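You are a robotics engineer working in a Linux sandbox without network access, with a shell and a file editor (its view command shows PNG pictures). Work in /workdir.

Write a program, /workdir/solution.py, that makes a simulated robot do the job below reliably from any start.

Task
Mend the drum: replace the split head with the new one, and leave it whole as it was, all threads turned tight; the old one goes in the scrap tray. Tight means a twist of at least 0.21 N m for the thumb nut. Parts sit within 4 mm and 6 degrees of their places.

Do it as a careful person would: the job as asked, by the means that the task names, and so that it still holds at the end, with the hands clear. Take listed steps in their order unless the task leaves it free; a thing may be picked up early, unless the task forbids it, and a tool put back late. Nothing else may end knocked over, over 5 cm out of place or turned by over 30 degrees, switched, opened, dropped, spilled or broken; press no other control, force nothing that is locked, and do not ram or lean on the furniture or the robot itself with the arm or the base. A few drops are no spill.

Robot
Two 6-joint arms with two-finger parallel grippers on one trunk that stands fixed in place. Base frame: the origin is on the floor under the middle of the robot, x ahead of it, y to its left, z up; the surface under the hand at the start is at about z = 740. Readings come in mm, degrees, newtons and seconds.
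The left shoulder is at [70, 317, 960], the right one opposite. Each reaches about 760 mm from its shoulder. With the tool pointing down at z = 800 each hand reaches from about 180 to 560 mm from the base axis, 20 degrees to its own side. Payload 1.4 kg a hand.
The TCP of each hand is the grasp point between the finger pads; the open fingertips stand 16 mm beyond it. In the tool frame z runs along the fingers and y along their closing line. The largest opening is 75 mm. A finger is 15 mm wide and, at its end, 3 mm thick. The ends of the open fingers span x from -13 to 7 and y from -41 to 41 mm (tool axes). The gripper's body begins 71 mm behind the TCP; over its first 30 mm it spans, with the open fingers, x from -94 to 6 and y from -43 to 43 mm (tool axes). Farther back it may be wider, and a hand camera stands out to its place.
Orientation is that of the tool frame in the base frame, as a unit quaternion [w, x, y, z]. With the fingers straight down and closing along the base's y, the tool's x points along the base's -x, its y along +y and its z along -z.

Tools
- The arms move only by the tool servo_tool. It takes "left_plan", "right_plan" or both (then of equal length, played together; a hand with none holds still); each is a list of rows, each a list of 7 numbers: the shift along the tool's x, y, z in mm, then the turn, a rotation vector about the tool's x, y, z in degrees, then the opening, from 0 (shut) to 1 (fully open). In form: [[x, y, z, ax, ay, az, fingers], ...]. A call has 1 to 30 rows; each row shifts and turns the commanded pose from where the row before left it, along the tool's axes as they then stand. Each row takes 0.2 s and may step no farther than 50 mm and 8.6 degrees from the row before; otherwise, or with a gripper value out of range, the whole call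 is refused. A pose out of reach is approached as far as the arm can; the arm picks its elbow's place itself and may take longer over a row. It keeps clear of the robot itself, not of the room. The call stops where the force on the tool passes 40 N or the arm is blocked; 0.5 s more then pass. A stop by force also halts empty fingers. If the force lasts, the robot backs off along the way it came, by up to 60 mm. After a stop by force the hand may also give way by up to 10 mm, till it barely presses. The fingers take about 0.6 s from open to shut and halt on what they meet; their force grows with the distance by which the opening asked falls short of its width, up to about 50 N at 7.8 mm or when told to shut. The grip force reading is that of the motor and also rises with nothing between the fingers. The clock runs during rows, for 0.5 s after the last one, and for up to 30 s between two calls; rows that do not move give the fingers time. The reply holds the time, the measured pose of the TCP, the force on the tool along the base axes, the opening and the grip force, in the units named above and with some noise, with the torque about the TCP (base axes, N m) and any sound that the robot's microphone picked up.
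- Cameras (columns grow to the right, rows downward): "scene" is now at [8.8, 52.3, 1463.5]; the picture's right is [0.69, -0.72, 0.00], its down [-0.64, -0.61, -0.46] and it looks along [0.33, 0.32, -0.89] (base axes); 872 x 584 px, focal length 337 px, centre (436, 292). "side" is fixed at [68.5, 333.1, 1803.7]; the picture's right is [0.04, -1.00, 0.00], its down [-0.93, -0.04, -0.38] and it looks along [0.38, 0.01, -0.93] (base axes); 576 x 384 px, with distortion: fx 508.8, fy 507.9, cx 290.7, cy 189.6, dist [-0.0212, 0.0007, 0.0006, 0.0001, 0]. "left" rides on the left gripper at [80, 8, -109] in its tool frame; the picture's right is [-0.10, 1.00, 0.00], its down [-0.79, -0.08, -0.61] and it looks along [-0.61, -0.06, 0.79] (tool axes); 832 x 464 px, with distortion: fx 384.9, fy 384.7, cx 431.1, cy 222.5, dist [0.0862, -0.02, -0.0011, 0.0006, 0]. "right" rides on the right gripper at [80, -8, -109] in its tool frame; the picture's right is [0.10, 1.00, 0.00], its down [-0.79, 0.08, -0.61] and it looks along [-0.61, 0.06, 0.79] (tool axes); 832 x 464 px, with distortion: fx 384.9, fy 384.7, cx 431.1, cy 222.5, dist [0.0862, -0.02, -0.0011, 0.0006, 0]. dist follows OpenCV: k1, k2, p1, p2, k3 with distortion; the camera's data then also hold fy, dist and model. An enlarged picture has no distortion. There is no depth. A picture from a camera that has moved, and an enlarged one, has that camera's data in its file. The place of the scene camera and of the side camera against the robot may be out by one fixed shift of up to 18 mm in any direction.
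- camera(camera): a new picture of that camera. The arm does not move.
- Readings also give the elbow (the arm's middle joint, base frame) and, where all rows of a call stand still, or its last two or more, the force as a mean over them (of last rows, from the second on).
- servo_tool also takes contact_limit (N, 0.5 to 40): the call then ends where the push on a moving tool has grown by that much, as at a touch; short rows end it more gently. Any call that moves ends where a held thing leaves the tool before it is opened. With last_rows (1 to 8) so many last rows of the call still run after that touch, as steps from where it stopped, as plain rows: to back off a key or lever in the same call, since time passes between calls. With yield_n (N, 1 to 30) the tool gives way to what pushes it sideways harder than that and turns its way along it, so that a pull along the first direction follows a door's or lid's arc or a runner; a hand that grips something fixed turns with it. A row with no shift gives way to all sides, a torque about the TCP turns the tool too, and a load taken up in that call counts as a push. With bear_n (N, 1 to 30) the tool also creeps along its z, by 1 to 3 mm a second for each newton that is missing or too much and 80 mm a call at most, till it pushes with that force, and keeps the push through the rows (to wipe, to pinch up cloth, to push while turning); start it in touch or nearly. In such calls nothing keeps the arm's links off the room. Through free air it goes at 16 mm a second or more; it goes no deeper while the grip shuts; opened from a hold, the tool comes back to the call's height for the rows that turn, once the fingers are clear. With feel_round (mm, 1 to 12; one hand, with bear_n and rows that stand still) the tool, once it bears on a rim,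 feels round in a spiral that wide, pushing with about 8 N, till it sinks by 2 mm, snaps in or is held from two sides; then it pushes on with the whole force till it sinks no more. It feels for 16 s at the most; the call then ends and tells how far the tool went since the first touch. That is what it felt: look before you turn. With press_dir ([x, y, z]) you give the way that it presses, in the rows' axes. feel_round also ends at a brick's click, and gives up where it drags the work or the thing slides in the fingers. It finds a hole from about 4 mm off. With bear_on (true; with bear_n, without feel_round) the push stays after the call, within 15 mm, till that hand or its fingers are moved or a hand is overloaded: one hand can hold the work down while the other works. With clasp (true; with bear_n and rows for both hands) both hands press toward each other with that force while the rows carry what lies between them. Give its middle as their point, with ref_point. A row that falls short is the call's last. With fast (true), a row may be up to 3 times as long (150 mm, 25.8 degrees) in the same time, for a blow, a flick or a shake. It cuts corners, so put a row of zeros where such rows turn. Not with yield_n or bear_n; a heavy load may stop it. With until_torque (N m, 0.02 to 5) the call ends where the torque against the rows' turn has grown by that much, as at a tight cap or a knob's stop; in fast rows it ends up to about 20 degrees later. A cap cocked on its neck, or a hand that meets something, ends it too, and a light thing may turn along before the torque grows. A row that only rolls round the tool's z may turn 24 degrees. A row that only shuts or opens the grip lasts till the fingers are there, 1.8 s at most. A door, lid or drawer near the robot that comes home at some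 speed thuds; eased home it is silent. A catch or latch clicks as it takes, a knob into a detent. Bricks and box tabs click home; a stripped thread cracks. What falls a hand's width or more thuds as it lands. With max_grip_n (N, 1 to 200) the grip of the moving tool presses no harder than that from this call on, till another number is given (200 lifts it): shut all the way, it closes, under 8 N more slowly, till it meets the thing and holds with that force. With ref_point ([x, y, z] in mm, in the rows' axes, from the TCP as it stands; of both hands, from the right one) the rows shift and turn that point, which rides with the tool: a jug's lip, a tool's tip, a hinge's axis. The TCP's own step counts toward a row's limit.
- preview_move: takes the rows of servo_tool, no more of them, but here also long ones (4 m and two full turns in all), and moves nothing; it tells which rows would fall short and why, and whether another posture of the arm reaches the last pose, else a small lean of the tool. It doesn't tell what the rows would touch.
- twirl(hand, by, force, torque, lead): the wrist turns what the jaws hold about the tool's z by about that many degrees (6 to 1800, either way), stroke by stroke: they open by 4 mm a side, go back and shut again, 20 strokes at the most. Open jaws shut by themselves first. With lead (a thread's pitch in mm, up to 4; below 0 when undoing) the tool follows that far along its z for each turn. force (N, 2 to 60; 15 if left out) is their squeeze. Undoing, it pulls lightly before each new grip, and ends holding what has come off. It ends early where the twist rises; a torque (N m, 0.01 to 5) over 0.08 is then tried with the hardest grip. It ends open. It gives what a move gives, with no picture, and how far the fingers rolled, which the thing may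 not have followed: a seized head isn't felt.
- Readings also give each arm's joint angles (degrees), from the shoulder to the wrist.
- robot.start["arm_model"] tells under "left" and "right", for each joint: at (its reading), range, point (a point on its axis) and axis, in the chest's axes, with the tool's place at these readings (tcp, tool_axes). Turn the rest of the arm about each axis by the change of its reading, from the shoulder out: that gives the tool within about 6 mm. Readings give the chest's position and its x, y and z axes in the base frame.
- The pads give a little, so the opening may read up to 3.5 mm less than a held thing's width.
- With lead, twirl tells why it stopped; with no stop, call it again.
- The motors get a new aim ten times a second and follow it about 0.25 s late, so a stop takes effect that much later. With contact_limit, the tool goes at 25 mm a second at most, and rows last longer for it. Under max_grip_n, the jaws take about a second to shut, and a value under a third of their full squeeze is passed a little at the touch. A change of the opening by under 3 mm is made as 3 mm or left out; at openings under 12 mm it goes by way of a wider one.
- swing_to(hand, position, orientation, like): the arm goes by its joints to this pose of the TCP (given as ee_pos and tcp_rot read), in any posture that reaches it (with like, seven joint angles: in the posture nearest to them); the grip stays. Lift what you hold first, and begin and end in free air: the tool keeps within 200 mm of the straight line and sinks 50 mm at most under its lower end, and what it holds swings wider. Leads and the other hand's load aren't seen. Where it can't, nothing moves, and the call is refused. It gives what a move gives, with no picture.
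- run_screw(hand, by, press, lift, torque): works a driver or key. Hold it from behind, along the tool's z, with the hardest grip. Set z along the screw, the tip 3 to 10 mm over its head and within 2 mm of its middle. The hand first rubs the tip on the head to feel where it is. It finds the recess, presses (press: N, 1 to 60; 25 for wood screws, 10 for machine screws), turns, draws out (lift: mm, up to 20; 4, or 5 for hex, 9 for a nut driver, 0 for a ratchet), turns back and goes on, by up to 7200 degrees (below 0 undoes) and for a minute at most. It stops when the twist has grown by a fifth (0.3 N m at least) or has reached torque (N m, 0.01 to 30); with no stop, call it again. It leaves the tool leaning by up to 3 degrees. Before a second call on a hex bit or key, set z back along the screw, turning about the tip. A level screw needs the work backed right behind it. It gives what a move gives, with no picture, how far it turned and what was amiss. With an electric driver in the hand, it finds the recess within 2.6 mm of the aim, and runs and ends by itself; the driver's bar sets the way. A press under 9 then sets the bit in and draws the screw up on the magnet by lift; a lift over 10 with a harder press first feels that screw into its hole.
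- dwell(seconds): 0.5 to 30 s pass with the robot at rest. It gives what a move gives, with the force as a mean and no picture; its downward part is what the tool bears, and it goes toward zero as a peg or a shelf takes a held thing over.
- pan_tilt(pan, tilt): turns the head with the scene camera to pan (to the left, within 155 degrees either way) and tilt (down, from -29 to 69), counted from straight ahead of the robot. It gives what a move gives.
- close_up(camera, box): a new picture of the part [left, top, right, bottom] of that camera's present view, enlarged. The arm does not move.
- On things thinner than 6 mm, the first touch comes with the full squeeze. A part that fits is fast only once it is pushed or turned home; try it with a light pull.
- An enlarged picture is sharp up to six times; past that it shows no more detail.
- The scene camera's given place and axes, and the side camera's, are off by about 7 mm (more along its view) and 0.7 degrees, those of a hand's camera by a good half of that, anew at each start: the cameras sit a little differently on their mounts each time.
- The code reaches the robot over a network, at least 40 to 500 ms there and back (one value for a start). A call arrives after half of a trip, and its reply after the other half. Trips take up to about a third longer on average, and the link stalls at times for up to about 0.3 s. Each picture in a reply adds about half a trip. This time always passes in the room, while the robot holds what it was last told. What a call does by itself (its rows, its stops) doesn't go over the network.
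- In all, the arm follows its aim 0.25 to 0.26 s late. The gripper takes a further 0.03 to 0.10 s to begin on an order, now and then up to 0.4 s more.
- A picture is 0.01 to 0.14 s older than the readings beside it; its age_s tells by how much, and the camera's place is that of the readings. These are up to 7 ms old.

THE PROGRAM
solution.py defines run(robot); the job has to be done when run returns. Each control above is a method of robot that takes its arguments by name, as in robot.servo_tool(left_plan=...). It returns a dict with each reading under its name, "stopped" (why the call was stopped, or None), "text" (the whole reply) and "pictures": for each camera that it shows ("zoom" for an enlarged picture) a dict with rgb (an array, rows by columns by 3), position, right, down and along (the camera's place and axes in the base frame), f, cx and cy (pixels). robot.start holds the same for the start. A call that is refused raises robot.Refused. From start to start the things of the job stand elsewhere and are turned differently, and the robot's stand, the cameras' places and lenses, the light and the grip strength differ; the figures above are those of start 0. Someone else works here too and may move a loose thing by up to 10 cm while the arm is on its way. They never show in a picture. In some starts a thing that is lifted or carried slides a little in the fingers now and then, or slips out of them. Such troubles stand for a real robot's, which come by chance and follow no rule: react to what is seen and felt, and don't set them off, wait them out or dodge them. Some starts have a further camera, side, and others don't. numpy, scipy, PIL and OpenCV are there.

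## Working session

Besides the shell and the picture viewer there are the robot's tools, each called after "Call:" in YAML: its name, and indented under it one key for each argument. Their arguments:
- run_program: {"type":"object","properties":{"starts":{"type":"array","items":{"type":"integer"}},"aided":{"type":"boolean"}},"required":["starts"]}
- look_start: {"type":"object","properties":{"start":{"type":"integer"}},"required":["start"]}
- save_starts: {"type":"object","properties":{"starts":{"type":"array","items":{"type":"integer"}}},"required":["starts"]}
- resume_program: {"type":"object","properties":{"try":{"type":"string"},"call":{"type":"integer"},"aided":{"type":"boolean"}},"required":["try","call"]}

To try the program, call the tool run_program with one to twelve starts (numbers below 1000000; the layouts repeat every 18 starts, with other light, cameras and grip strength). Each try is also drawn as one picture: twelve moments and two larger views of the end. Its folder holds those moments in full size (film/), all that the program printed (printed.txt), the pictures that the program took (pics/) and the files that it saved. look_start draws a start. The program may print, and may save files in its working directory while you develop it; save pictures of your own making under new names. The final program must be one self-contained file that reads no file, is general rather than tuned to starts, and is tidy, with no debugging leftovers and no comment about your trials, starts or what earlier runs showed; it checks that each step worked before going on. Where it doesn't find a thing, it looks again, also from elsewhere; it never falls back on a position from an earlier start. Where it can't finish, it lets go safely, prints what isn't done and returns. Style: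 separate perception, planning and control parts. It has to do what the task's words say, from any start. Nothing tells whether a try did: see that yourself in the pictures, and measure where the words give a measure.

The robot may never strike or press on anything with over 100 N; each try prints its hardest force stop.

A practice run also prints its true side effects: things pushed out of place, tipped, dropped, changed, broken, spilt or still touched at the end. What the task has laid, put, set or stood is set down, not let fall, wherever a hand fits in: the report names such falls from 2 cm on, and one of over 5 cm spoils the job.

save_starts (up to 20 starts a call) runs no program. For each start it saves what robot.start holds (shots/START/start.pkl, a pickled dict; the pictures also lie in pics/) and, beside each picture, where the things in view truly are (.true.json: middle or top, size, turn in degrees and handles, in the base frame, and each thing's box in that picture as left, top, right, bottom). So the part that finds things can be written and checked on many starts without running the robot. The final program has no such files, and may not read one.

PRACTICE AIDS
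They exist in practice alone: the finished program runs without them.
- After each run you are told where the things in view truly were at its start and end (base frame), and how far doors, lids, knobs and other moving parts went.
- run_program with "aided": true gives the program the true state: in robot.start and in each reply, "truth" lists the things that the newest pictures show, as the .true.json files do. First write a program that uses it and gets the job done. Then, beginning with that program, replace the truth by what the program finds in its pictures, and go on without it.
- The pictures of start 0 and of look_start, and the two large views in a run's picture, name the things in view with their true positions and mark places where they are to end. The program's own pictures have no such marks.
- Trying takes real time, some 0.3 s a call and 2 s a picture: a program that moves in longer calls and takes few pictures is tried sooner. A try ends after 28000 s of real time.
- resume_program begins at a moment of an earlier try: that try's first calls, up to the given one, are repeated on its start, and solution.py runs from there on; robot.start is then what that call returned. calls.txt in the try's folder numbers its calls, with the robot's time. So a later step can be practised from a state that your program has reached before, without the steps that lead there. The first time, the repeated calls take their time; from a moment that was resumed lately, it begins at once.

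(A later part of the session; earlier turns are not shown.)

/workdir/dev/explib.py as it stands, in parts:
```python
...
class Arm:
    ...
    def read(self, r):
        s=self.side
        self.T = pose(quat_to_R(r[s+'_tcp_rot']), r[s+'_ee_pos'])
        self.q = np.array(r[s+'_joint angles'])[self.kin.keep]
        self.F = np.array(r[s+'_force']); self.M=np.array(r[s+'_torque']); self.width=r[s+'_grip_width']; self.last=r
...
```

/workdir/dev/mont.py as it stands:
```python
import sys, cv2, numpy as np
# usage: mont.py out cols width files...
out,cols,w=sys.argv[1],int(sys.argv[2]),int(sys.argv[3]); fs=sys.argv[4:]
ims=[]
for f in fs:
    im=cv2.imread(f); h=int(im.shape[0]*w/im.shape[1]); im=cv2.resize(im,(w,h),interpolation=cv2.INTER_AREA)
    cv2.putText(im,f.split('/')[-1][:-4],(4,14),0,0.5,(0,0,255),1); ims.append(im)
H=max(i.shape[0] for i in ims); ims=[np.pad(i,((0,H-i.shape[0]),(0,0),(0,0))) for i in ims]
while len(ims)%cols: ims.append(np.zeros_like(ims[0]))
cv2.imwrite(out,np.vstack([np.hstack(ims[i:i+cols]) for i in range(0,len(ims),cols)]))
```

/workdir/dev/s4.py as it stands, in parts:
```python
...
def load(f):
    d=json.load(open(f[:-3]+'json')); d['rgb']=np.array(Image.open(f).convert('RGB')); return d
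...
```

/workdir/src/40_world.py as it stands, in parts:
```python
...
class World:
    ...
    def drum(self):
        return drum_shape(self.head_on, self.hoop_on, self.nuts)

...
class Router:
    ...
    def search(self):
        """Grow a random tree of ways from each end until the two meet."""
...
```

```bash
cd /workdir && cat src/25_scene.py; for s in 1 29 14; do echo == $s; sed -n '/CHECKPOINT new /,$p' runs/018_start$s/notes.txt | sed -n '/CHECKPOINT new [0-9]/,$p' | cut -c1-210 | head -24; done
```

```text
# ======================================================================================
# Perception: a first survey of the table from the head camera
# ======================================================================================

class TopView:
    """A picture redrawn as seen from straight above, true to scale at one height over the table."""

    CELL, CORNER, CELLS = 4.0, np.array([100.0, -750.0]), (240, 430)
    GRID = CORNER + CELL * np.indices(CELLS).transpose(1, 2, 0)

    def __init__(self, pic, camera, height):
        P = apply(inv(camera), np.dstack([self.GRID, np.full(self.CELLS, TABLE + height)]))
        px = pic.project(P)
        self.seen = pic.free(px.reshape(-1, 2)).reshape(self.CELLS) & (P[..., 2] > 25)
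        rgb = np.log(pic.sample(pic.rgb, px).astype(np.float32) + 15)
        self.light = rgb.mean(-1)
        self.grain = cv2.medianBlur(np.abs(self.light - cv2.medianBlur(self.light, 5)), 5)
        self.blue = cv2.medianBlur(rgb[..., 2] - rgb[..., 0], 3)
        self.green = rgb[..., 1] - np.maximum(rgb[..., 0], rgb[..., 2])

    @classmethod
    def ring(cls, image, inner, outer):
        """Mean of an image over a ring round each cell."""
        n = int(outer / cls.CELL)
        r = cls.CELL * np.hypot(*np.mgrid[-n:n + 1, -n:n + 1])
        kernel = ((r >= inner) & (r <= outer)).astype(np.float32)
        return cv2.filter2D(image.astype(np.float32), -1, kernel / kernel.sum(), borderType=cv2.BORDER_CONSTANT)

    @classmethod
    def beside(cls, image, offset):
        return np.roll(image, tuple(-np.rint(offset[:2] / cls.CELL).astype(int)), (0, 1))

    @classmethod
    def peaks(cls, score, least, count=3):
        score = cv2.GaussianBlur(score.astype(np.float32), (0, 0), 0.7)
        top = np.argwhere((score >= cv2.dilate(score, np.ones((21, 21), np.uint8))) & (score > least))
        return [tuple(i) for i in top[np.argsort(-score[top[:, 0], top[:, 1]])[:count]]]

    @classmethod
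    def distance(cls, point):
        return np.linalg.norm(cls.GRID - point[:2], axis=-1)

    @classmethod
    def lookup(cls, image, P):
        i = np.clip(np.rint((np.asarray(P)[..., :2] - cls.CORNER) / cls.CELL).astype(int), 0, np.array(cls.CELLS) - 1)
        return image[i[..., 0], i[..., 1]]


def head_picture(data):
    """A picture from the head camera without the shoulder plate."""
    pic = Picture(data)
    corners = [(x, y, PLATE[1, 2]) for x in (20, PLATE[1, 0] + 10) for y in PLATE[:, 1]]
    pic.block(apply(inv(pic.pose), corners))
    return pic


def glare_box(pic):
    """The box round a large washed-out patch, which an enlarged picture exposes better; None if there is none."""
    glare = (cv2.GaussianBlur(pic.rgb[..., :2].min(-1), (0, 0), 2) > 240) & (pic.blocked == 0)
    glare = cv2.morphologyEx(glare.astype(np.uint8), cv2.MORPH_OPEN, np.ones((11, 11), np.uint8))
    _, _, stats, middles = cv2.connectedComponentsWithStats(glare)
    for (x, y, w, h, area), middle in zip(stats[1:], middles[1:]):
        if area > 0.04 * glare.size and np.abs(middle / [pic.w, pic.h] - 0.5).max() < 0.25:
            return [int(v) for v in (x, y, x + w, y + h)]
    return None


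def best_level_fit(pic, camera, shape, guesses, sigma):
    """The best edge fit of a level shape near any of the guessed poses: (pose in the base frame, support)."""
    fits = [locate(pic, shape, inv(camera) @ T, np.diag(np.square(sigma))) for T in guesses]
    if not fits:
        return None, 0.0
    best = max(fits, key=lambda fit: fit.merit)
    return camera @ best.T, best.support


def find_drum(pic, camera):
    """Four dark knobs round a bright film."""
    view = TopView(pic, camera, NUT_SEAT + 30)
    bright = np.percentile(view.light[view.seen], 90)
    dark = np.clip((bright - view.light - 0.3) / 0.7, 0, 1) * view.seen
    knob, film = TopView.ring(dark, 0, 10), TopView.ring((1 - dark) * view.seen, 45, 72)
    yaws = np.arange(0, 90, 3.0)
    scores = np.array([np.min([TopView.beside(knob, ROD_CIRCLE * direction(yaw + 90 * i)) for i in range(4)], 0)
                       for yaw in yaws])
    score = (scores.max(0) - TopView.ring(dark, 88, 110)) * film
    guesses = [upright(*TopView.GRID[i], TABLE, yaws[scores[(..., *i)].argmax()]) for i in TopView.peaks(score, 0.1, 4)]
    T, support = best_level_fit(pic, camera, WHOLE_DRUM, guesses, (5, 5, 1, 0.3, 0.3, 3))
    note('drum', support, [score[i] for i in TopView.peaks(score, 0.2)])  #DBG
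    return T if support > 0.38 else None


class Colours:
    """Sorts the cells of top views by their colour against that of the wood round the drum."""

    def __init__(self, pic, camera, drum):
        view = TopView(pic, camera, 0)
        near = view.seen & (np.abs(TopView.distance(drum[:3, 3]) - 190) < 50)
        near &= (view.light > np.median(view.light[near]) - 0.1) & (view.green < 0.1)
        self.light, self.blue, self.grain = (np.median(image[near]) for image in (view.light, view.blue, view.grain))

    def wood(self, view):
        return (view.seen & (np.abs(view.blue - self.blue + 0.09) < 0.22) & (view.green < 0.03)
                & (view.grain < 2.5 * self.grain + 0.02) & (np.abs(view.light - self.light + 0.1) < 0.4))

    def white(self, view):
        return view.seen & (view.blue > self.blue + 0.13) & (view.light > self.light - 0.25)

    @staticmethod
    def green(view):
        return view.seen & (view.green > 0.15)


def find_new_head(pic, camera, colours, drum):
    """A white disc with wood round it."""
    view = TopView(pic, camera, NEW_HEAD_LEVEL + HEAD_HEIGHT)
    white = colours.white(view)
    score = (TopView.ring(white, 0, 74) - TopView.ring(white, 92, 112)) * (TopView.distance(drum[:3, 3]) > 150)
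    guesses = [upright(*TopView.GRID[i], TABLE + NEW_HEAD_LEVEL) for i in TopView.peaks(score, 0.6, 2)]
    T, support = best_level_fit(pic, camera, HEAD, guesses, (6, 6, 1, 0.3, 0.3, 0.1))
    note('head', support, [score[i] for i in TopView.peaks(score, 0.3)])  #DBG
    return T if support > 0.2 else None


def find_tray(pic, camera, colours):
    """A green square on the wood; a part of it may be hidden."""
    view = TopView(pic, camera, TRAY_HEIGHT - 8)
    green, wood = colours.green(view).astype(np.float32), colours.wood(view).astype(np.float32)
    offsets = TopView.CELL * np.mgrid[-52:53, -52:53].transpose(1, 2, 0)
    yaws, scores = np.arange(0, 90, 3.0), []
    for yaw in yaws:
        edge = np.abs(offsets @ rotvec((0, 0, yaw))[:2, :2]).max(-1) - TRAY_HALF
        inside, round_it = (edge < 0).astype(np.float32), ((edge > 0) & (edge < 25)).astype(np.float32)
        scores.append((cv2.filter2D(green - wood, -1, inside) + cv2.filter2D(0.3 * wood - green, -1, round_it)) / inside.sum())
    scores = np.array(scores)
    guesses = [upright(*TopView.GRID[i], TABLE, yaws[scores[(..., *i)].argmax()])
               for i in TopView.peaks(scores.max(0), 0.25, 2)]
    T, support = best_level_fit(pic, camera, TRAY, guesses, (6, 6, 1, 0.3, 0.3, 3))
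    note('tray', support, [scores.max(0)[i] for i in TopView.peaks(scores.max(0), 0.1)])  #DBG
    return T if support > 0.2 else None


def largest_patch(mask, least):
    """The largest connected part of a mask, without its parts that are narrower than least mm."""
    size = int(least / TopView.CELL) | 1
    mask = cv2.morphologyEx(mask.astype(np.uint8), cv2.MORPH_OPEN, cv2.getStructuringElement(cv2.MORPH_ELLIPSE, (size, size)))
    count, labels, stats, _ = cv2.connectedComponentsWithStats(mask)
    return labels == 1 + np.argmax(stats[1:, cv2.CC_STAT_AREA]) if count > 1 else mask > 0


def convex_patch(mask):
    filled = np.zeros(mask.shape, np.uint8)
    if mask.any():
        cv2.fillConvexPoly(filled, cv2.convexHull(cv2.findNonZero(mask.astype(np.uint8))), 1)
    return filled > 0


def distance_from(mask):
    return TopView.CELL * np.minimum(cv2.distanceTransform((~mask).astype(np.uint8), cv2.DIST_L2, 5), 500)


def map_table(pic, camera, colours, round_things):
    """Masks of the table top, bare or behind the known things, and of the leaflet, the large pale patch on it."""
    view = TopView(pic, camera, 0)
    table = largest_patch((distance_from(colours.green(view)) < 12) | colours.wood(view), 20)
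    known = np.zeros(TopView.CELLS, bool)
    for T, radius, height in round_things:
        for z in np.linspace(0, height, 4):
            scale = (camera[2, 3] - TABLE) / (camera[2, 3] - TABLE - z)
            known |= TopView.distance(camera[:3, 3] + scale * (T[:3, 3] - camera[:3, 3])) < radius * scale
    whole = convex_patch(table)
    pale = whole & ~table & ~known & (distance_from(colours.white(view)) < 50)
    strange = distance_from(whole & (table | known)) > 12
    return whole & (distance_from(strange) > 12), convex_patch(largest_patch(pale, 60))


def table_outline(table):
    """Mask of the smallest rectangle round a table that is seen in part."""
    corners = cv2.boxPoints(cv2.minAreaRect(cv2.findNonZero(table.astype(np.uint8))))
    return cv2.fillConvexPoly(np.zeros(table.shape, np.uint8), np.rint(corners).astype(np.int32), 1) > 0
== 1
CHECKPOINT new 479
   route 0 0.0
   route 0 0.0
 look hoop 2 # 482 sup 0.48 n 252 sur 1.5 d [ 1.8 -1.7 -0.3  0.   0.   0.3] est [ 444.6 -462.2] 98.3 true ([450.0, -464.0, 752.0], 143.0, 0)
   hoop miss [ 1.3  -0.03  1.09]
 held # 486 sup 0.59 n 167 moved [-2.17  0.16  0.15 -0.08 -0.2   2.24] origin [-5.45  0.13  0.03] tilt 2.0
   true ([440.0, -463.0, 776.0], 140.0, 2) est [ 436.32 -460.25  776.29] 96.19713484152834
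   route 2 0.0
 held # 488 sup 0.45 n 168 moved [ 0.28 -0.12  0.01  0.06 -0.07  0.31] origin [-0.19 -0.16  0.09] tilt 0.8
   true ([410.0, 18.0, 857.0], -103.0, 1) est [408.48  18.31 857.43] -147.90483649719846
 look drum 2 # 489 sup 0.33 n 202 sur 0.5 d [-0.8  1.5 -0.   0.   0.   0.3] est [403.6  24.1] 33.1 true ([405.0, 24.0, 783.0], -102.0, 0)
 held # 491 sup 0.44 n 160 moved [ 1.15  0.13  0.7   0.04 -1.7  -0.98] origin [2.1  0.2  0.62] tilt 2.1
   true ([407.0, 20.0, 840.0], -102.0, 1) est [403.25  21.35 839.89] -145.80302531731328
 look drum 2 # 492 sup 0.26 n 117 sur 0.1 d [ 0.5  0.  -0.   0.   0.   0.1] est [402.6  24.6] 33.4 true ([405.0, 24.0, 783.0], -102.0, 0)
 look drum 6 # 492 sup 0.25 n 117 sur 0.0 d [ 0.5  0.  -0.   0.   0.   0.1] est [402.6  24.6] 33.4 true ([405.0, 24.0, 783.0], -102.0, 0)
 look drum 40 # 492 sup 0.26 n 117 sur 0.0 d [ 0.5  0.  -0.1  0.   0.   0.1] est [402.6  24.6] 33.4 true ([405.0, 24.0, 783.0], -102.0, 0)
HOVER 0 [ 1.    4.85 86.17 -0.37  3.35 91.02  1.05  1.96 89.61  2.41  3.46 84.77]
 held # 495 sup 0.47 n 160 moved [-0.04  0.01  0.15 -0.11 -0.05  0.01] origin [-0.06  0.04 -0.01] tilt 0.6
   true ([406.0, 23.0, 841.0], -103.0, 1) est [403.14  23.99 840.48] -147.14822375842604
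 look drum 2 # 496 sup 0.28 n 134 sur 1.0 d [-0.2  0.6  0.3  0.  -0.1 -0.7] est [402.6  24.6] 33.4 true ([405.0, 24.0, 783.0], -102.0, 0)
 look drum 6 # 496 sup 0.29 n 133 sur 0.4 d [-0.2  0.6  0.3  0.  -0.1 -0.7] est [402.6  24.6] 33.4 true ([405.0, 24.0, 783.0], -102.0, 0)
 look drum 40 # 496 sup 0.29 n 133 sur 0.3 d [-0.2  0.6  0.2  0.  -0.1 -0.7] est [402.6  24.6] 33.4 true ([405.0, 24.0, 783.0], -102.0, 0)
HOVER 1 [-0.11  0.01 88.59  0.77  0.88 89.44 -0.1   1.77 88.38 -0.99  0.9  87.53]
 held # 499 sup 0.46 n 160 moved [ 0.08 -0.14 -0.05 -0.04  0.04  0.04] origin [ 0.04 -0.13 -0.11] tilt 0.5
== 29
CHECKPOINT new 464
   route 0 0.0
   route 0 0.0
 look hoop 2 # 467 sup 0.55 n 241 sur 0.9 d [ 0.5 -0.7 -0.3 -0.  -0.1  0.2] est [ 465.3 -496.1] 100.2 true ([490.0, -489.0, 752.0], 147.0, 0)
   hoop miss [-1.26 -0.9   0.43]
 held # 471 sup 0.53 n 125 moved [-5.56  0.11 -0.89 -0.18 -0.2   1.74] origin [-8.13  0.2  -1.14] tilt 1.7
   true ([477.0, -489.0, 779.0], 143.0, 2) est [ 452.2  -497.95  779.71] 98.1868873374131
   route 2 0.0
 held # 473 sup 0.45 n 123 moved [ 0.5  -0.04 -0.44  0.29 -0.12  0.29] origin [ 0.05 -0.14 -0.03] tilt 1.8
   true ([422.0, -4.0, 851.0], -131.0, 2) est [414.12  -2.68 850.82] -175.62843370966178
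 look drum 2 # 474 sup 0.28 n 115 sur 3.8 d [ 0.5  2.6 -0.1  0.   0.  -1.6] est [417.8   1.6] 4.5 true ([427.0, 5.0, 783.0], -132.0, 0)
 look drum 6 # 474 sup 0.28 n 114 sur 0.6 d [ 0.7  3.5 -0.1 -0.   0.  -2.2] est [417.8   1.6] 4.5 true ([427.0, 5.0, 783.0], -132.0, 0)
 look drum 40 # 474 sup 0.28 n 114 sur 0.1 d [ 0.6  3.6 -0.1 -0.   0.  -2.2] est [417.8   1.6] 4.5 true ([427.0, 5.0, 783.0], -132.0, 0)
 held # 476 sup 0.46 n 117 moved [ 4.04  0.29  0.03 -0.11 -1.32  0.52] origin [ 2.95  0.26 -0.27] tilt 1.3
   true ([424.0, -1.0, 840.0], -131.0, 2) est [414.62   1.17 840.39] -176.30279676483076
 look drum 2 # 477 sup 0.19 n 99 sur 1.5 d [ 2.7  0.8  0.1  0.  -0.  -0.5] est [417.8   1.6] 4.5 true ([427.0, 5.0, 783.0], -132.0, 0)
 look drum 6 # 477 sup 0.21 n 102 sur 0.8 d [ 5.5 -1.3 -0.  -0.   0.  -0.5] est [417.8   1.6] 4.5 true ([427.0, 5.0, 783.0], -132.0, 0)
 look drum 40 # 477 sup 0.22 n 98 sur 0.0 d [ 2.8  0.9 -0.  -0.   0.  -1.8] est [417.8   1.6] 4.5 true ([427.0, 5.0, 783.0], -132.0, 0)
HOVER 0 [ 3.08 -0.93 87.51  4.47  0.39 90.52  3.1   1.78 89.27  1.71  0.46 86.26]
 held # 480 sup 0.48 n 115 moved [ 0.02  0.15 -0.09  0.03 -0.07 -0.05] origin [ 0.07  0.15 -0.05] tilt 0.6
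   true ([429.0, -1.0, 839.0], -130.0, 0) est [419.46   0.67 838.83] -175.11694822125
 look drum 2 # 481 sup 0.23 n 105 sur 1.4 d [ 2.5 -0.8  0.2  0.  -0.  -0.7] est [417.8   1.6] 4.5 true ([427.0, 5.0, 783.0], -132.0, 0)
 look drum 6 # 481 sup 0.25 n 106 sur 0.3 d [ 2.   0.8  0.1  0.  -0.  -1.6] est [417.8   1.6] 4.5 true ([427.0, 5.0, 783.0], -132.0, 0)
 look drum 40 # 481 sup 0.23 n 105 sur 0.0 d [ 2.4 -0.4  0.1  0.  -0.  -1. ] est [417.8   1.6] 4.5 true ([427.0, 5.0, 783.0], -132.0, 0)
== 14
CHECKPOINT new 476
   route 0 0.0
   route 0 0.0
 look hoop 2 # 479 sup 0.29 n 222 sur 1.1 d [ 1.2 -1.   0.2 -0.1  0.  -0.7] est [ 317.7 -572.8] 77.2 true ([318.0, -565.0, 752.0], 124.0, 0)
 look hoop 8 # 479 sup 0.29 n 222 sur 0.1 d [ 1.2 -1.   0.2 -0.   0.  -0.7] est [ 317.7 -572.8] 77.2 true ([318.0, -565.0, 752.0], 124.0, 0)
 look hoop 40 # 479 sup 0.29 n 218 sur 0.1 d [ 1.2 -1.   0.1 -0.   0.   0.1] est [ 317.7 -572.8] 77.2 true ([318.0, -565.0, 752.0], 124.0, 0)
   hoop miss [ 0.09  0.5  -0.85]
 held # 483 sup 0.46 n 109 moved [-4.84  0.06 -1.74 -0.65  0.05  1.76] origin [-7.37  0.28 -2.69] tilt 0.9
   true ([309.0, -566.0, 782.0], 119.0, 2) est [ 306.41 -570.35  784.92] 75.80449003633736
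   route None 0.0
   route 3 10.0
 held # 486 sup 0.62 n 123 moved [ 0.69 -0.23  0.24  0.44  0.65  0.46] origin [ 0.2  -0.39  0.95] tilt 1.9
   true ([431.0, -14.0, 849.0], -133.0, 2) est [430.35 -14.38 849.15] -176.2631420737977
 look drum 2 # 487 sup 0.32 n 119 sur 2.3 d [-0.1  3.7 -0.2  0.   0.   0.1] est [430.2  -9.8] 4.4 true ([430.0, -6.0, 783.0], -130.0, 0)
 held # 489 sup 0.59 n 117 moved [ 0.38 -0.12 -0.43 -0.23  0.19  0.13] origin [ 0.24 -0.07 -0.74] tilt 0.4
   true ([430.0, -7.0, 840.0], -132.0, 1) est [430.15  -8.71 839.84] -175.69134112394312
 look drum 2 # 490 sup 0.26 n 104 sur 0.1 d [-0.2  0.1 -0.   0.   0.  -0.2] est [430.3  -6.9] 4.4 true ([430.0, -6.0, 783.0], -130.0, 0)
 look drum 6 # 490 sup 0.25 n 102 sur 0.0 d [-0.2  0.2 -0.   0.   0.  -0.3] est [430.3  -6.9] 4.4 true ([430.0, -6.0, 783.0], -130.0, 0)
 look drum 40 # 490 sup 0.25 n 102 sur 0.0 d [-0.2  0.2 -0.  -0.   0.  -0.3] est [430.3  -6.9] 4.4 true ([430.0, -6.0, 783.0], -130.0, 0)
HOVER 0 [ 0.38  1.73 88.27  0.54  1.88 88.41  0.38  2.04 87.41  0.22  1.89 87.27]
 held # 493 sup 0.62 n 118 moved [ 1.19  0.01 -0.44  0.08  0.07  0.65] origin [ 0.27 -0.07 -0.32] tilt 0.9
   true ([428.0, -5.0, 839.0], -132.0, 1) est [428.86  -7.46 839.83] -176.06798582801707
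 look drum 2 # 494 sup 0.20 n 102 sur 0.2 d [ 0.8 -0.5 -0.  -0.   0.   0. ] est [430.3  -6.9] 4.4 true ([430.0, -6.0, 783.0], -130.0, 0)
 look drum 6 # 494 sup 0.19 n 128 sur 4.3 d [10.3 -7.2 -0.1 -0.   0.  -0.2] est [430.3  -6.9] 4.4 true ([430.0, -6.0, 783.0], -130.0, 0)
```

```bash
cd /workdir && python3 dev/mont.py m1.png 2 832 runs/018_start1/o0489.jpg runs/018_start1/o0496.jpg runs/018_start14/o0487.jpg runs/018_start14/o0494.jpg runs/018_start29/o0474.jpg runs/018_start29/o0481.jpg; ls view/m1.png; grep -n "look drum" runs/018_start1/notes.txt | awk '{print $5, $(NF-1)}' | uniq -f1 | head -30 | tr '\n' ';'
```

```text
# -135.0,;# -134.0,;# -133.0,;# -132.0,;# -131.0,;# -130.0,;# -129.0,;# -126.0,;# -125.0,;# -124.0,;# -125.0,;# -126.0,;# -116.0,;# -103.0,;# -101.0,;# -100.0,;# -102.0,;ls: cannot access 'view/m1.png': No such file or directory
```

View /workdir/view/m1.png

```text
The path /workdir/view/m1.png does not exist. Please provide a valid path.
```

```bash
cd /workdir && cat dev/mont.py; ls m1.png; mv m1.png view/m1.png; grep -n -B6 -A3 -m1 -- "-116.0, 0" runs/018_start1/notes.txt | cut -c1-200;  grep -n -B4 -A3 -m1 -- "-103.0, 0" runs/018_start1/notes.txt | cut -c1-200; grep -n "^NUT\|CHECK" runs/018_start1/notes.txt
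```

```text
import sys, cv2, numpy as np
# usage: mont.py out cols width files...
out,cols,w=sys.argv[1],int(sys.argv[2]),int(sys.argv[3]); fs=sys.argv[4:]
ims=[]
for f in fs:
    im=cv2.imread(f); h=int(im.shape[0]*w/im.shape[1]); im=cv2.resize(im,(w,h),interpolation=cv2.INTER_AREA)
    cv2.putText(im,f.split('/')[-1][:-4],(4,14),0,0.5,(0,0,255),1); ims.append(im)
H=max(i.shape[0] for i in ims); ims=[np.pad(i,((0,H-i.shape[0]),(0,0),(0,0))) for i in ims]
while len(ims)%cols: ims.append(np.zeros_like(ims[0]))
cv2.imwrite(out,np.vstack([np.hstack(ims[i:i+cols]) for i in range(0,len(ims),cols)]))
m1.png
265-   back miss [-0.56 -0.5  -0.63] bias [-0.54  0.43 -1.76]
266-   stroke 209.7 astray [ -8.55 -14.76] end miss [ 6.45  0.19 -0.07] w 28.0 M [ 0.01 -0.05 -0.04] F [ 6.5  2.2 -0.1]
267- look drum 2 # 379 sup 0.32 n 688 sur 0.2 d [-0.2  0.1 -0.1  0.  -0.   0. ] est [411.8  23.5] 8.4 true ([414.0, 18.0, 783.0], -126.0, 0)
268-   back miss [-0.17 -0.77  1.17] bias [-0.26  0.68 -1.45]
269-   # 382 servo_tool stopped in row 7 (right hand): the held thing left the tool; the commanded pose is now the measured one ['stopped in row 7 (right hand): the held thing left the tool; the comma
270-   stroke 144.7 astray [ -8.28 -14.75] end miss [19.63 -3.51 -2.85] w 25.0 M [-0.01  0.02 -0.01] F [-2.  -0.9 -0.5]
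271: look drum 2 # 384 sup 0.23 n 481 sur 2.1 d [-1.6  0.5 -0.4 -0.1  0.1  1.1] est [411.6  23.5] 8.4 true ([410.0, 18.0, 783.0], -116.0, 0)
272- look drum 6 # 384 sup 0.35 n 443 sur 6.6 d [-2.6 -2.3 -0.4 -0.2  0.  11.2] est [411.6  23.5] 8.4 true ([410.0, 18.0, 783.0], -116.0, 0)
273-   back miss [-3.46  3.98 -0.19] bias [-0.17  1.07 -2.03]
274-   stroke 208.0 astray [-24.94 -17.55] end miss [ -1.33 -16.84  -0.27] w 28.8 M [-0.22  0.42 -0.56] F [7.4 6.7 0.6]
271- look drum 2 # 384 sup 0.23 n 481 sur 2.1 d [-1.6  0.5 -0.4 -0.1  0.1  1.1] est [411.6  23.5] 8.4 true ([410.0, 18.0, 783.0], -116.0, 0)
272- look drum 6 # 384 sup 0.35 n 443 sur 6.6 d [-2.6 -2.3 -0.4 -0.2  0.  11.2] est [411.6  23.5] 8.4 true ([410.0, 18.0, 783.0], -116.0, 0)
273-   back miss [-3.46  3.98 -0.19] bias [-0.17  1.07 -2.03]
274-   stroke 208.0 astray [-24.94 -17.55] end miss [ -1.33 -16.84  -0.27] w 28.8 M [-0.22  0.42 -0.56] F [7.4 6.7 0.6]
275: look drum 2 # 389 sup 0.22 n 443 sur 19.2 d [-5.8  8.8  0.2  0.  -0.   0.1] est [409.4  21.6] 19.7 true ([405.0, 25.0, 783.0], -103.0, 0)
276- look drum 6 # 389 sup 0.28 n 473 sur 7.9 d [-5.9  8.9  0.1 -0.  -0.  11.1] est [409.4  21.6] 19.7 true ([405.0, 25.0, 783.0], -103.0, 0)
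277- look drum 40 # 389 sup 0.36 n 460 sur 1.3 d [-6.1  8.5  0.4  0.  -0.1 13.2] est [409.4  21.6] 19.7 true ([405.0, 25.0, 783.0], -103.0, 0)
278-   back miss [-6.04 -2.8  -2.01] bias [0. 0. 0.]
28:NUT 0 {'side': 'left', 'lean': 36, 'lo': np.float64(-92.41212717116309), 'hi': np.float64(27.5878728288369), 'middle': np.float64(-32.41212717116309), 'span': np.float64(120.0)}
108:NUT 1 {'side': 'left', 'lean': 0, 'lo': np.float64(-132.75060167985103), 'hi': np.float64(77.24939832014897), 'middle': np.float64(-27.75060167985103), 'span': np.float64(210.0)}
160:NUT 2 {'side': 'left', 'lean': 0, 'lo': np.float64(-152.76673992294548), 'hi': np.float64(57.23326007705451), 'middle': np.float64(-47.76673992294548), 'span': np.float64(210.0)}
231:NUT 3 {'side': 'right', 'lean': 0, 'lo': np.float64(-73.39924623795504), 'hi': np.float64(136.60075376204497), 'middle': np.float64(31.600753762044967), 'span': np.float64(210.0)}
290:CHECKPOINT nuts 404
304:CHECKPOINT hoop 418
314:CHECKPOINT old held 429
324:CHECKPOINT old 443
338:CHECKPOINT new held 455
355:CHECKPOINT new 479
444:CHECKPOINT hoop on 547
```

View /workdir/view/m1.png

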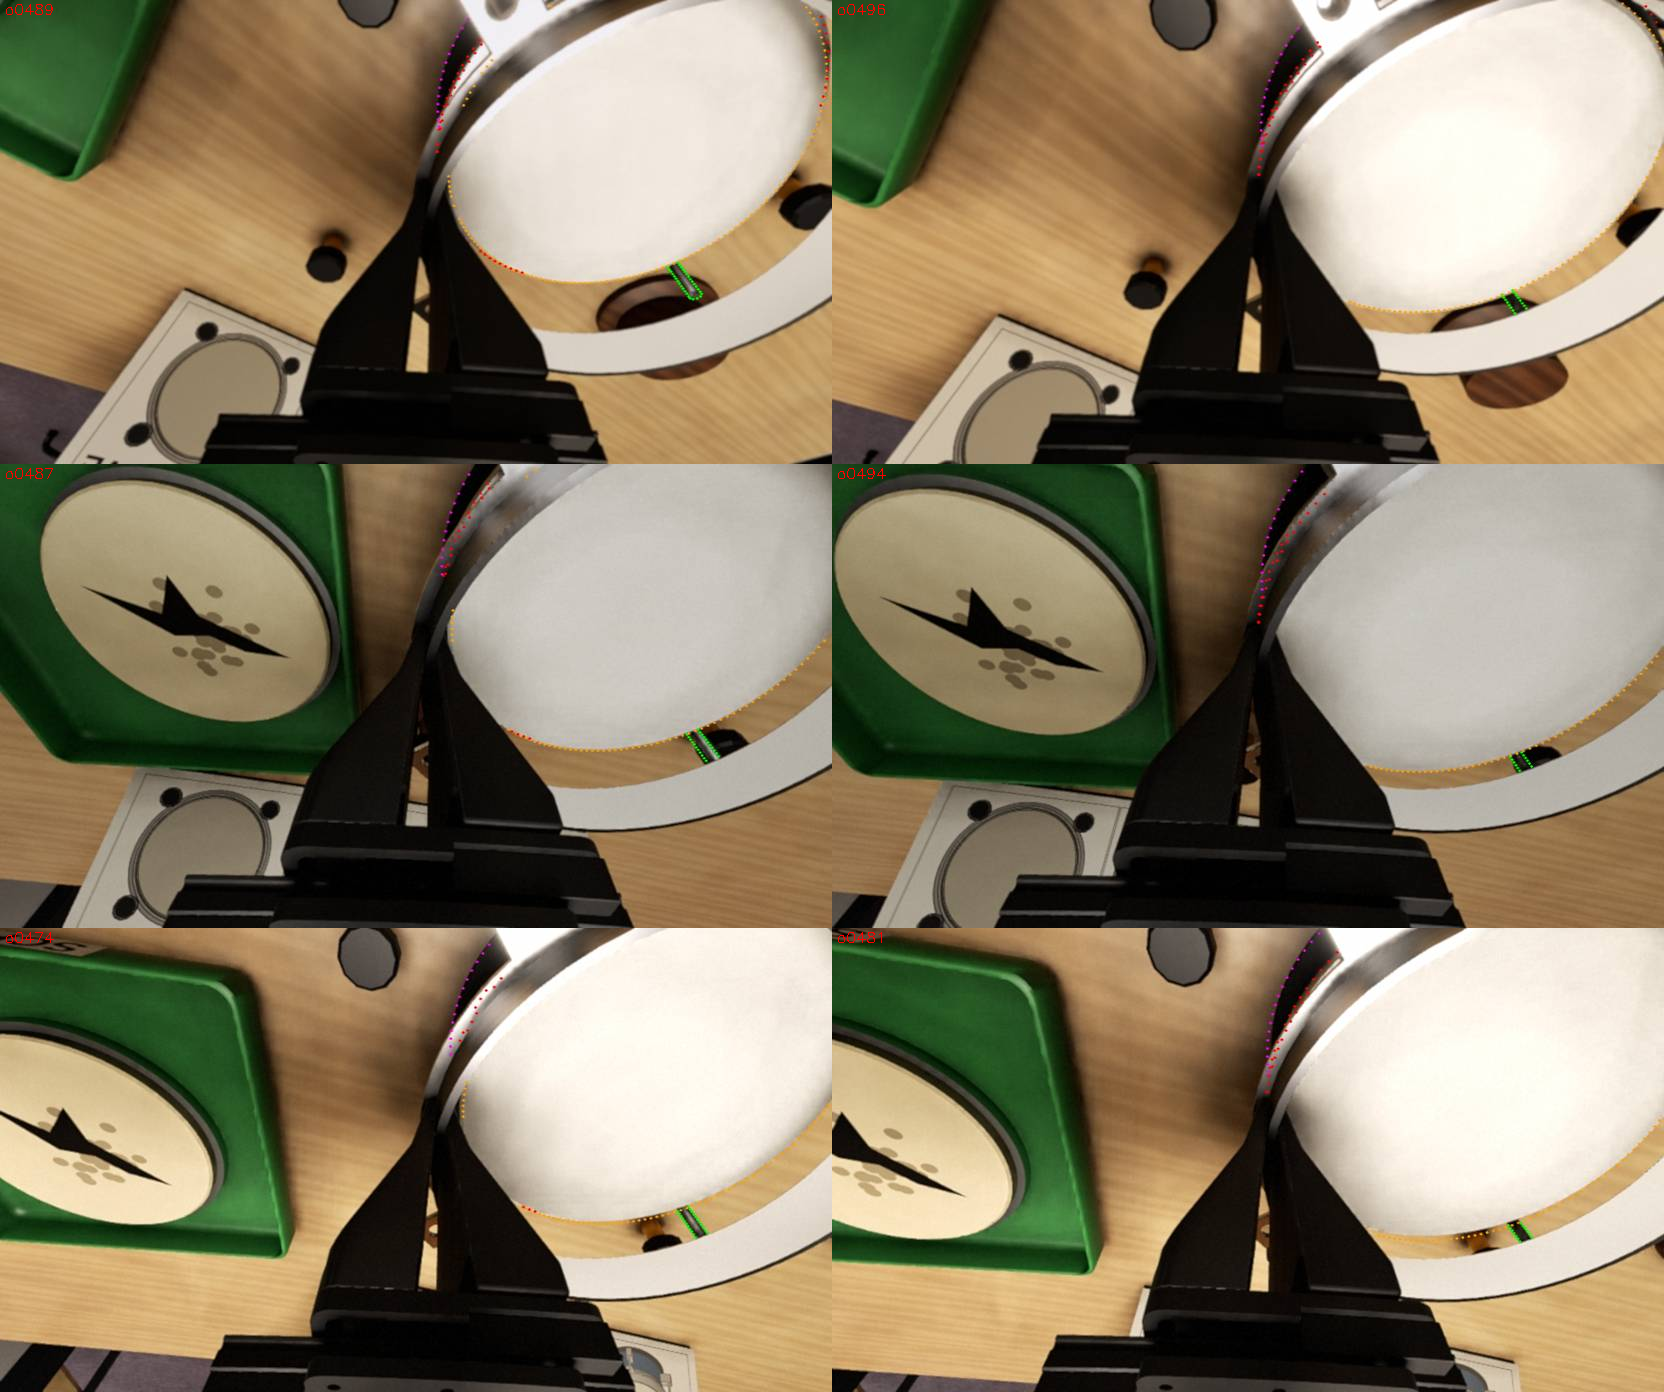

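```bash
cd /workdir && cat > /tmp/a.py <<'E'
import re,sys
for s in sys.argv[1:]:
    L=open(f'runs/018_start{s}/notes.txt').read().split('\n')
    k=[i for i,l in enumerate(L) if re.match(r'CHECKPOINT new \d',l)][0]
    print('==',s); h=d=None
    for l in L[k:]:
        m=re.match(r'   true \(\[(.*?)\], (.*?), (\d+)\)',l)
        if m: h=[float(x) for x in m[1].split(',')]+[float(m[2]),int(m[3])]
        m=re.search(r'look drum.*true \(\[(.*?)\], (.*?), ',l)
        if m: d=[float(x) for x in m[1].split(',')]+[float(m[2])]
        if l.startswith(('HOVER','DOWN')):
            v=[float(x) for x in re.search(r'\[(.*?)\]',l)[1].split()]
            print(l[:7],'est mean %.1f %.1f'%(sum(v[0::3])/4,sum(v[1::3])/4),'max %.1f'%max((a*a+b*b)**.5 for a,b in zip(v[0::3],v[1::3])),'z %.0f..%.0f'%(min(v[2::3]),max(v[2::3])),'| true',h[0]-d[0],h[1]-d[1],(h[3]-d[3]+45)%90-45,'z',h[2]-752,'tilt',h[4])
E
python3 /tmp/a.py 1 14 0 5 17; sed -n 244,266p runs/018_start1/notes.txt | grep -v look | cut -c1-150
```

```text
== 1
HOVER 0 est mean 1.0 3.4 max 5.0 z 85..91 | true 2.0 -4.0 0.0 z 88.0 tilt 1
HOVER 1 est mean -0.1 0.9 max 1.8 z 88..89 | true 1.0 -1.0 -1.0 z 89.0 tilt 1
HOVER 2 est mean -0.3 -0.1 max 0.7 z 88..89 | true 2.0 0.0 -1.0 z 89.0 tilt 1
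DOWN 2  est mean -4.1 0.2 max 4.3 z 83..87 | true 4.0 2.0 -1.0 z 86.0 tilt 2
HOVER 3 est mean -1.6 0.1 max 2.2 z 87..89 | true 2.0 2.0 -1.0 z 89.0 tilt 2
HOVER 4 est mean 0.5 -0.9 max 1.6 z 86..87 | true -1.0 1.0 -2.0 z 87.0 tilt 2
DOWN 4  est mean 0.1 -1.0 max 1.5 z 82..87 | true -1.0 1.0 -2.0 z 86.0 tilt 0
HOVER 5 est mean -0.2 -0.8 max 0.8 z 85..88 | true 0.0 1.0 -2.0 z 88.0 tilt 2
DOWN 5  est mean -0.6 0.6 max 1.2 z 81..87 | true -1.0 1.0 -2.0 z 86.0 tilt 0
HOVER 6 est mean -1.4 1.5 max 2.5 z 86..89 | true 2.0 0.0 -2.0 z 90.0 tilt 2
DOWN 6  est mean -5.8 -1.2 max 7.9 z 81..87 | true 4.0 3.0 -2.0 z 86.0 tilt 2
HOVER 7 est mean 0.1 0.7 max 1.7 z 83..87 | true 0.0 0.0 -1.0 z 87.0 tilt 2
DOWN 7  est mean -0.3 0.9 max 2.6 z 67..83 | true -2.0 0.0 -1.0 z 78.0 tilt 6
HOVER 8 est mean -1.0 -0.9 max 2.7 z 82..89 | true 0.0 1.0 -2.0 z 88.0 tilt 2
DOWN 8  est mean -1.2 -2.8 max 5.2 z 79..86 | true -1.0 2.0 -2.0 z 86.0 tilt 1
HOVER 9 est mean -2.6 1.5 max 3.2 z 86..88 | true 3.0 0.0 -2.0 z 90.0 tilt 2
== 14
HOVER 0 est mean 0.4 1.9 max 2.1 z 87..88 | true 0.0 -1.0 -2.0 z 88.0 tilt 1
HOVER 1 est mean 1.6 0.6 max 2.5 z 87..89 | true -2.0 1.0 -2.0 z 87.0 tilt 1
HOVER 2 est mean 0.1 -0.5 max 1.2 z 87..88 | true -1.0 2.0 -1.0 z 87.0 tilt 1
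DOWN 2  est mean 0.6 -1.2 max 2.7 z 86..87 | true -1.0 2.0 -1.0 z 86.0 tilt 0
HOVER 3 est mean -3.2 -2.4 max 4.2 z 87..88 | true 3.0 3.0 -2.0 z 87.0 tilt 1
HOVER 4 est mean 1.8 1.9 max 3.0 z 86..88 | true -2.0 -1.0 -2.0 z 86.0 tilt 1
HOVER 5 est mean -2.0 -0.7 max 2.5 z 88..88 | true 2.0 3.0 -2.0 z 87.0 tilt 1
HOVER 6 est mean 0.3 -3.2 max 4.0 z 87..87 | true 0.0 4.0 -3.0 z 87.0 tilt 0
HOVER 7 est mean 0.3 -0.1 max 0.7 z 87..87 | true 0.0 1.0 -2.0 z 87.0 tilt 0
DOWN 7  est mean 0.1 -0.2 max 1.8 z 85..87 | true 0.0 1.0 -2.0 z 87.0 tilt 0
HOVER 8 est mean -1.0 2.0 max 3.0 z 87..88 | true 1.0 -1.0 -1.0 z 87.0 tilt 1
DOWN 8  est mean -0.7 0.1 max 2.9 z 81..91 | true 2.0 -1.0 -1.0 z 86.0 tilt 3
HOVER 9 est mean -0.8 -2.1 max 2.9 z 87..88 | true 2.0 2.0 -3.0 z 87.0 tilt 1
DOWN 9  est mean -2.0 -4.0 max 5.4 z 85..87 | true 3.0 3.0 -3.0 z 87.0 tilt 0
== 0
HOVER 0 est mean 1.8 0.9 max 2.3 z 85..87 | true -1.0 -2.0 -7.0 z 87.0 tilt 1
HOVER 1 est mean 0.5 0.1 max 1.4 z 87..88 | true 0.0 -1.0 -7.0 z 88.0 tilt 0
DOWN 1  est mean 1.9 -2.2 max 6.2 z 67..69 | true 0.0 0.0 -7.0 z 69.0 tilt 0
== 5
HOVER 0 est mean 0.5 2.3 max 3.5 z 83..86 | true -2.0 -2.0 0.0 z 85.0 tilt 1
HOVER 1 est mean 3.4 -2.4 max 6.4 z 85..87 | true -2.0 0.0 1.0 z 87.0 tilt 0
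HOVER 2 est mean 0.8 -3.5 max 5.4 z 85..90 | true 3.0 -2.0 -1.0 z 89.0 tilt 1
HOVER 3 est mean -1.3 2.1 max 4.3 z 86..89 | true 6.0 -9.0 -3.0 z 89.0 tilt 4
HOVER 4 est mean -5.7 2.2 max 8.3 z 88..92 | true 8.0 -7.0 -2.0 z 91.0 tilt 4
HOVER 5 est mean 1.7 1.3 max 2.5 z 88..90 | true 1.0 -4.0 -1.0 z 90.0 tilt 2
HOVER 6 est mean 1.9 0.0 max 2.2 z 88..89 | true 0.0 -2.0 0.0 z 90.0 tilt 2
DOWN 6  est mean 2.8 -2.2 max 4.1 z 68..70 | true 2.0 -1.0 1.0 z 72.0 tilt 2
== 17
HOVER 0 est mean 2.6 0.3 max 2.6 z 85..87 | true -2.0 1.0 -3.0 z 87.0 tilt 1
HOVER 1 est mean -0.7 -0.5 max 2.9 z 85..88 | true 0.0 2.0 -3.0 z 88.0 tilt 1
HOVER 2 est mean 2.1 0.2 max 3.5 z 86..89 | true -3.0 1.0 -1.0 z 88.0 tilt 1
HOVER 3 est mean 1.8 -3.2 max 5.2 z 87..89 | true -1.0 3.0 1.0 z 88.0 tilt 1
HOVER 4 est mean -2.3 1.0 max 4.7 z 88..89 | true 2.0 0.0 1.0 z 88.0 tilt 1
HOVER 5 est mean -1.1 2.7 max 3.3 z 89..90 | true 1.0 -2.0 -1.0 z 90.0 tilt 1
HOVER 6 est mean -0.9 -0.2 max 1.2 z 89..90 | true 1.0 1.0 -1.0 z 90.0 tilt 1
DOWN 6  est mean 0.3 -2.4 max 2.7 z 68..69 | true 0.0 2.0 0.0 z 70.0 tilt 0
   back miss [-0.48 -0.13  0.11] bias [-0.52  0.95 -1.59]
   stroke 209.7 astray [ -8.36 -16.77] end miss [ 7.07  0.07 -0.24] w 28.0 M [-0.02  0.23 -0.02] F [6.1 1.4 0.7]
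   back miss [ 0.09 -1.26  0.59] bias [-0.28  1.02 -1.64]
   stroke 209.1 astray [ -9.37 -17.7 ] end miss [ 8.04  0.87 -0.64] w 27.8 M [ 0.    0.19 -0.09] F [6.9 1.7 0.1]
   back miss [0.42 1.69 0.08] bias [-0.33  1.65 -1.94]
   stroke 209.0 astray [ -8.93 -16.79] end miss [ 7.83 -0.16 -0.28] w 27.8 M [ 0.12  0.05 -0.07] F [ 5.2  0.9 -0.4]
   back miss [ 0.18 -0.62  0.3 ] bias [-0.53  0.81 -1.98]
   stroke 209.1 astray [ -9.39 -16.54] end miss [7.54 0.77 0.  ] w 27.8 M [-0.08  0.29 -0.06] F [7.6 2.7 0.5]
   back miss [-0.54 -0.07 -0.81] bias [-0.63  1.11 -2.13]
   stroke 209.4 astray [ -9.11 -15.83] end miss [ 7.57  0.31 -0.19] w 28.0 M [ 0.    0.14 -0.12] F [ 2.7 -0.7 -0.4]
   back miss [ 0.39 -0.25  0.05] bias [-0.35  1.15 -1.73]
   stroke 209.3 astray [ -9.22 -15.3 ] end miss [ 6.57  0.28 -0.87] w 27.8 M [ 0.04  0.19 -0.05] F [7.1 2.3 1. ]
   back miss [-0.01  1.7   0.02] bias [-0.55  1.28 -1.75]
   stroke 209.4 astray [ -8.58 -14.55] end miss [ 6.67 -0.5  -0.62] w 28.0 M [-0.19  0.42 -0.14] F [8.7 3.1 1. ]
   back miss [-0.56 -0.5  -0.63] bias [-0.54  0.43 -1.76]
   stroke 209.7 astray [ -8.55 -14.76] end miss [ 6.45  0.19 -0.07] w 28.0 M [ 0.01 -0.05 -0.04] F [ 6.5  2.2 -0.1]
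```

```bash
cd /workdir && sed -n 231,243p runs/018_start1/notes.txt | cut -c1-170; cat > /tmp/b.py <<'E'
import pickle,sys,numpy as np
np.set_printoptions(precision=1,suppress=True,linewidth=200)
L=pickle.load(open(f'runs/{sys.argv[1]}/log.pkl','rb'))
side=sys.argv[2]
for n in range(int(sys.argv[3]),int(sys.argv[4])):
    name,kw,r=L[n]
    if name!='servo_tool': continue
    print(n,len(kw[side+'_plan']),'t',r['t'],r[side+'_ee_pos'],r[side+'_joint angles'],r[side+'_force'],r['stopped'])
E
python3 /tmp/b.py 018_start1 right 368 392; grep -n "^NUT" runs/018_start2/notes.txt | cut -c1-120; tail -42 runs/018_start2/notes.txt | grep -v "^  File\|^    [a-z^]" | cut -c1-200 | head -24
```

```text
NUT 3 {'side': 'right', 'lean': 0, 'lo': np.float64(-73.39924623795504), 'hi': np.float64(136.60075376204497), 'middle': np.float64(31.600753762044967), 'span': np.float6
   route 0 0.0
 look drum 2 # 322 sup 0.44 n 306 sur 7.9 d [-0.8 -6.   0.6 -0.1 -0.2 -0.7] est [413.3  24.9] 9.5 true ([412.0, 21.0, 783.0], -125.0, 0)
   stroke 39.5 astray [-10.02 -12.04] end miss [0.58 1.3  0.12] w 28.0 M [-0.17  0.23 -0.02] F [4.8 1.3 2. ]
 look drum 2 # 326 sup 0.47 n 332 sur 2.3 d [-0.7  2.   0.2  0.1  0.   1.2] est [412.5  20.7] 8.9 true ([413.0, 21.0, 783.0], -125.0, 0)
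   stroke 170.5 astray [-11.19 -13.8 ] end miss [-2.31  0.02 -1.6 ] w 28.0 M [-0.38  0.63 -0.09] F [8.5 5.1 0.6]
 look drum 2 # 329 sup 0.31 n 656 sur 5.2 d [-1.2  1.9 -0.8 -0.4  0.2 -0.4] est [411.6  22.1] 10.1 true ([413.0, 20.0, 783.0], -125.0, 0)
   back miss [ 1.32 -0.61  1.26] bias [0. 0. 0.]
   stroke 209.2 astray [ -9.78 -15.85] end miss [ 4.47  0.07 -0.49] w 27.8 M [ 0.11  0.08 -0.1 ] F [4.7 0.  0.1]
 look drum 2 # 334 sup 0.32 n 654 sur 4.8 d [-0.   0.9 -1.  -0.1 -0.  -0.6] est [411.   24.3] 9.6 true ([413.0, 20.0, 783.0], -125.0, 0)
   back miss [-0.28 -1.3   1.92] bias [-0.66  0.31 -0.63]
   stroke 209.4 astray [ -8.94 -16.83] end miss [ 6.81  0.37 -0.28] w 28.0 M [ 0.04  0.04 -0.06] F [6.2 0.7 0. ]
 look drum 2 # 339 sup 0.34 n 659 sur 2.1 d [-0.4 -0.2 -0.5 -0.1 -0.1 -0.1] est [411.2  25.5] 9.0 true ([413.0, 20.0, 783.0], -125.0, 0)
368 1 t 634.6 [431.4, -68.0, 857.4] [37.2, 36.5, 0.0, 84.4, 57.3, 89.0, -103.3] [2.5, 2.5, -0.7] None
370 11 t 638.1 [427.1, -67.6, 858.6] [26.0, 38.5, 0.0, 81.1, 60.3, 88.6, 95.7] [5.3, 3.0, 0.0] None
371 1 t 639.4 [426.1, -68.0, 858.7] [26.0, 38.4, 0.0, 81.3, 60.5, 88.6, 96.3] [5.4, 1.7, 0.8] None
372 11 t 642.2 [436.4, -74.9, 858.9] [36.5, 36.0, 0.0, 85.0, 56.6, 90.1, -103.2] [8.7, 3.1, 1.0] None
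373 1 t 643.3 [429.8, -70.1, 857.1] [37.2, 35.9, 0.0, 85.4, 56.7, 89.2, -103.2] [2.2, 1.8, -0.2] None
375 11 t 646.9 [425.2, -68.5, 859.9] [26.0, 38.2, 0.0, 81.4, 60.6, 88.6, 96.0] [4.2, 2.4, 0.0] None
376 1 t 647.9 [425.7, -68.5, 859.8] [26.0, 37.9, 0.0, 81.8, 60.1, 88.6, 96.0] [5.5, 4.2, -0.2] None
377 11 t 650.8 [435.4, -74.6, 859.6] [36.8, 36.1, 0.0, 84.7, 57.0, 90.5, -103.0] [6.5, 2.2, -0.1] None
378 1 t 651.8 [429.9, -69.0, 858.5] [37.3, 36.2, 0.0, 84.7, 57.3, 89.1, -102.9] [2.8, 2.1, -0.6] None
380 11 t 655.4 [424.6, -68.2, 858.6] [26.1, 38.0, 0.0, 81.8, 60.2, 88.7, 96.2] [4.6, 3.0, 0.4] None
381 1 t 656.5 [425.3, -68.3, 859.2] [26.1, 37.8, 0.0, 82.2, 59.8, 88.7, 96.4] [8.5, 5.0, -1.2] None
382 11 t 659.0 [424.7, -93.5, 860.0] [34.3, 45.9, 0.0, 68.2, 67.4, 92.3, -40.2] [-2.0, -0.9, -0.5] stopped in row 7 (right hand): the held thing left the tool; the commanded pose is now the measured one
383 1 t 660.1 [424.9, -93.6, 860.0] [34.3, 45.9, 0.0, 68.2, 67.4, 92.3, -40.2] [-1.6, -1.7, -0.4] None
385 9 t 663.8 [446.6, -67.7, 860.1] [24.9, 42.0, 0.0, 74.8, 62.7, 88.4, 95.3] [5.6, 2.8, -0.3] None
386 1 t 664.8 [440.8, -69.6, 858.9] [24.8, 42.0, 0.0, 75.1, 63.7, 88.1, 95.1] [2.1, 1.6, -0.6] None
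387 11 t 667.7 [456.7, -53.2, 860.5] [36.1, 39.6, 0.0, 78.6, 56.0, 86.9, -101.5] [7.4, 6.7, 0.6] None
388 1 t 668.7 [454.2, -57.3, 860.9] [36.1, 39.1, 0.0, 79.2, 56.8, 87.7, -103.8] [3.7, 3.6, -1.6] None
390 7 t 672.5 [458.6, -56.5, 860.2] [30.1, 61.1, 0.0, 39.4, 77.8, 89.2, 10.7] [4.8, 3.6, 1.9] None
391 1 t 673.6 [458.4, -57.8, 860.0] [30.1, 61.2, 0.0, 39.4, 77.9, 89.6, 10.7] [-2.2, -1.7, 1.3] None
28:NUT 0 {'side': 'left', 'lean': 0, 'lo': np.float64(-122.62835600758719), 'hi': np.float64(87.37164399241281), 'middle
80:NUT 1 {'side': 'left', 'lean': 0, 'lo': np.float64(-139.21873012938767), 'hi': np.float64(70.78126987061235), 'middle
133:NUT 3 {'side': 'left', 'lean': 36, 'lo': np.float64(-73.39776090376577), 'hi': np.float64(26.602239096234236), 'midd
242:NUT 2 {'side': 'right', 'lean': 16, 'lo': np.float64(-57.52232100431849), 'hi': np.float64(112.47767899568152), 'mid
   stroke 165.1 astray [-4.27 -1.12] end miss [6.92 5.77 3.23] w 27.9 M [-0.15 -0.08 -0.03] F [-8.6 -3.2 -1.3]
 look drum 2 # 360 sup 0.17 n 586 sur 7.7 d [-2.6  4.5 -0.7  0.1  0.1 -1.2] est [484.4  67.1] 92.0 true ([536.0, 44.0, 783.0], -79.0, 0)
 look drum 6 # 360 sup 0.17 n 572 sur 3.9 d [-2.5 10.  -0.6  0.1  0.   2. ] est [484.4  67.1] 92.0 true ([536.0, 44.0, 783.0], -79.0, 0)
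 look drum 40 # 360 sup 0.31 n 672 sur 6.3 d [-20.7 -52.7  -0.2   0.2   0.2  11.4] est [484.4  67.1] 92.0 true ([536.0, 44.0, 783.0], -79.0, 0)
Traceback (most recent call last):
numpy.linalg.LinAlgError: SVD did not converge

real 1108.171336889267
```

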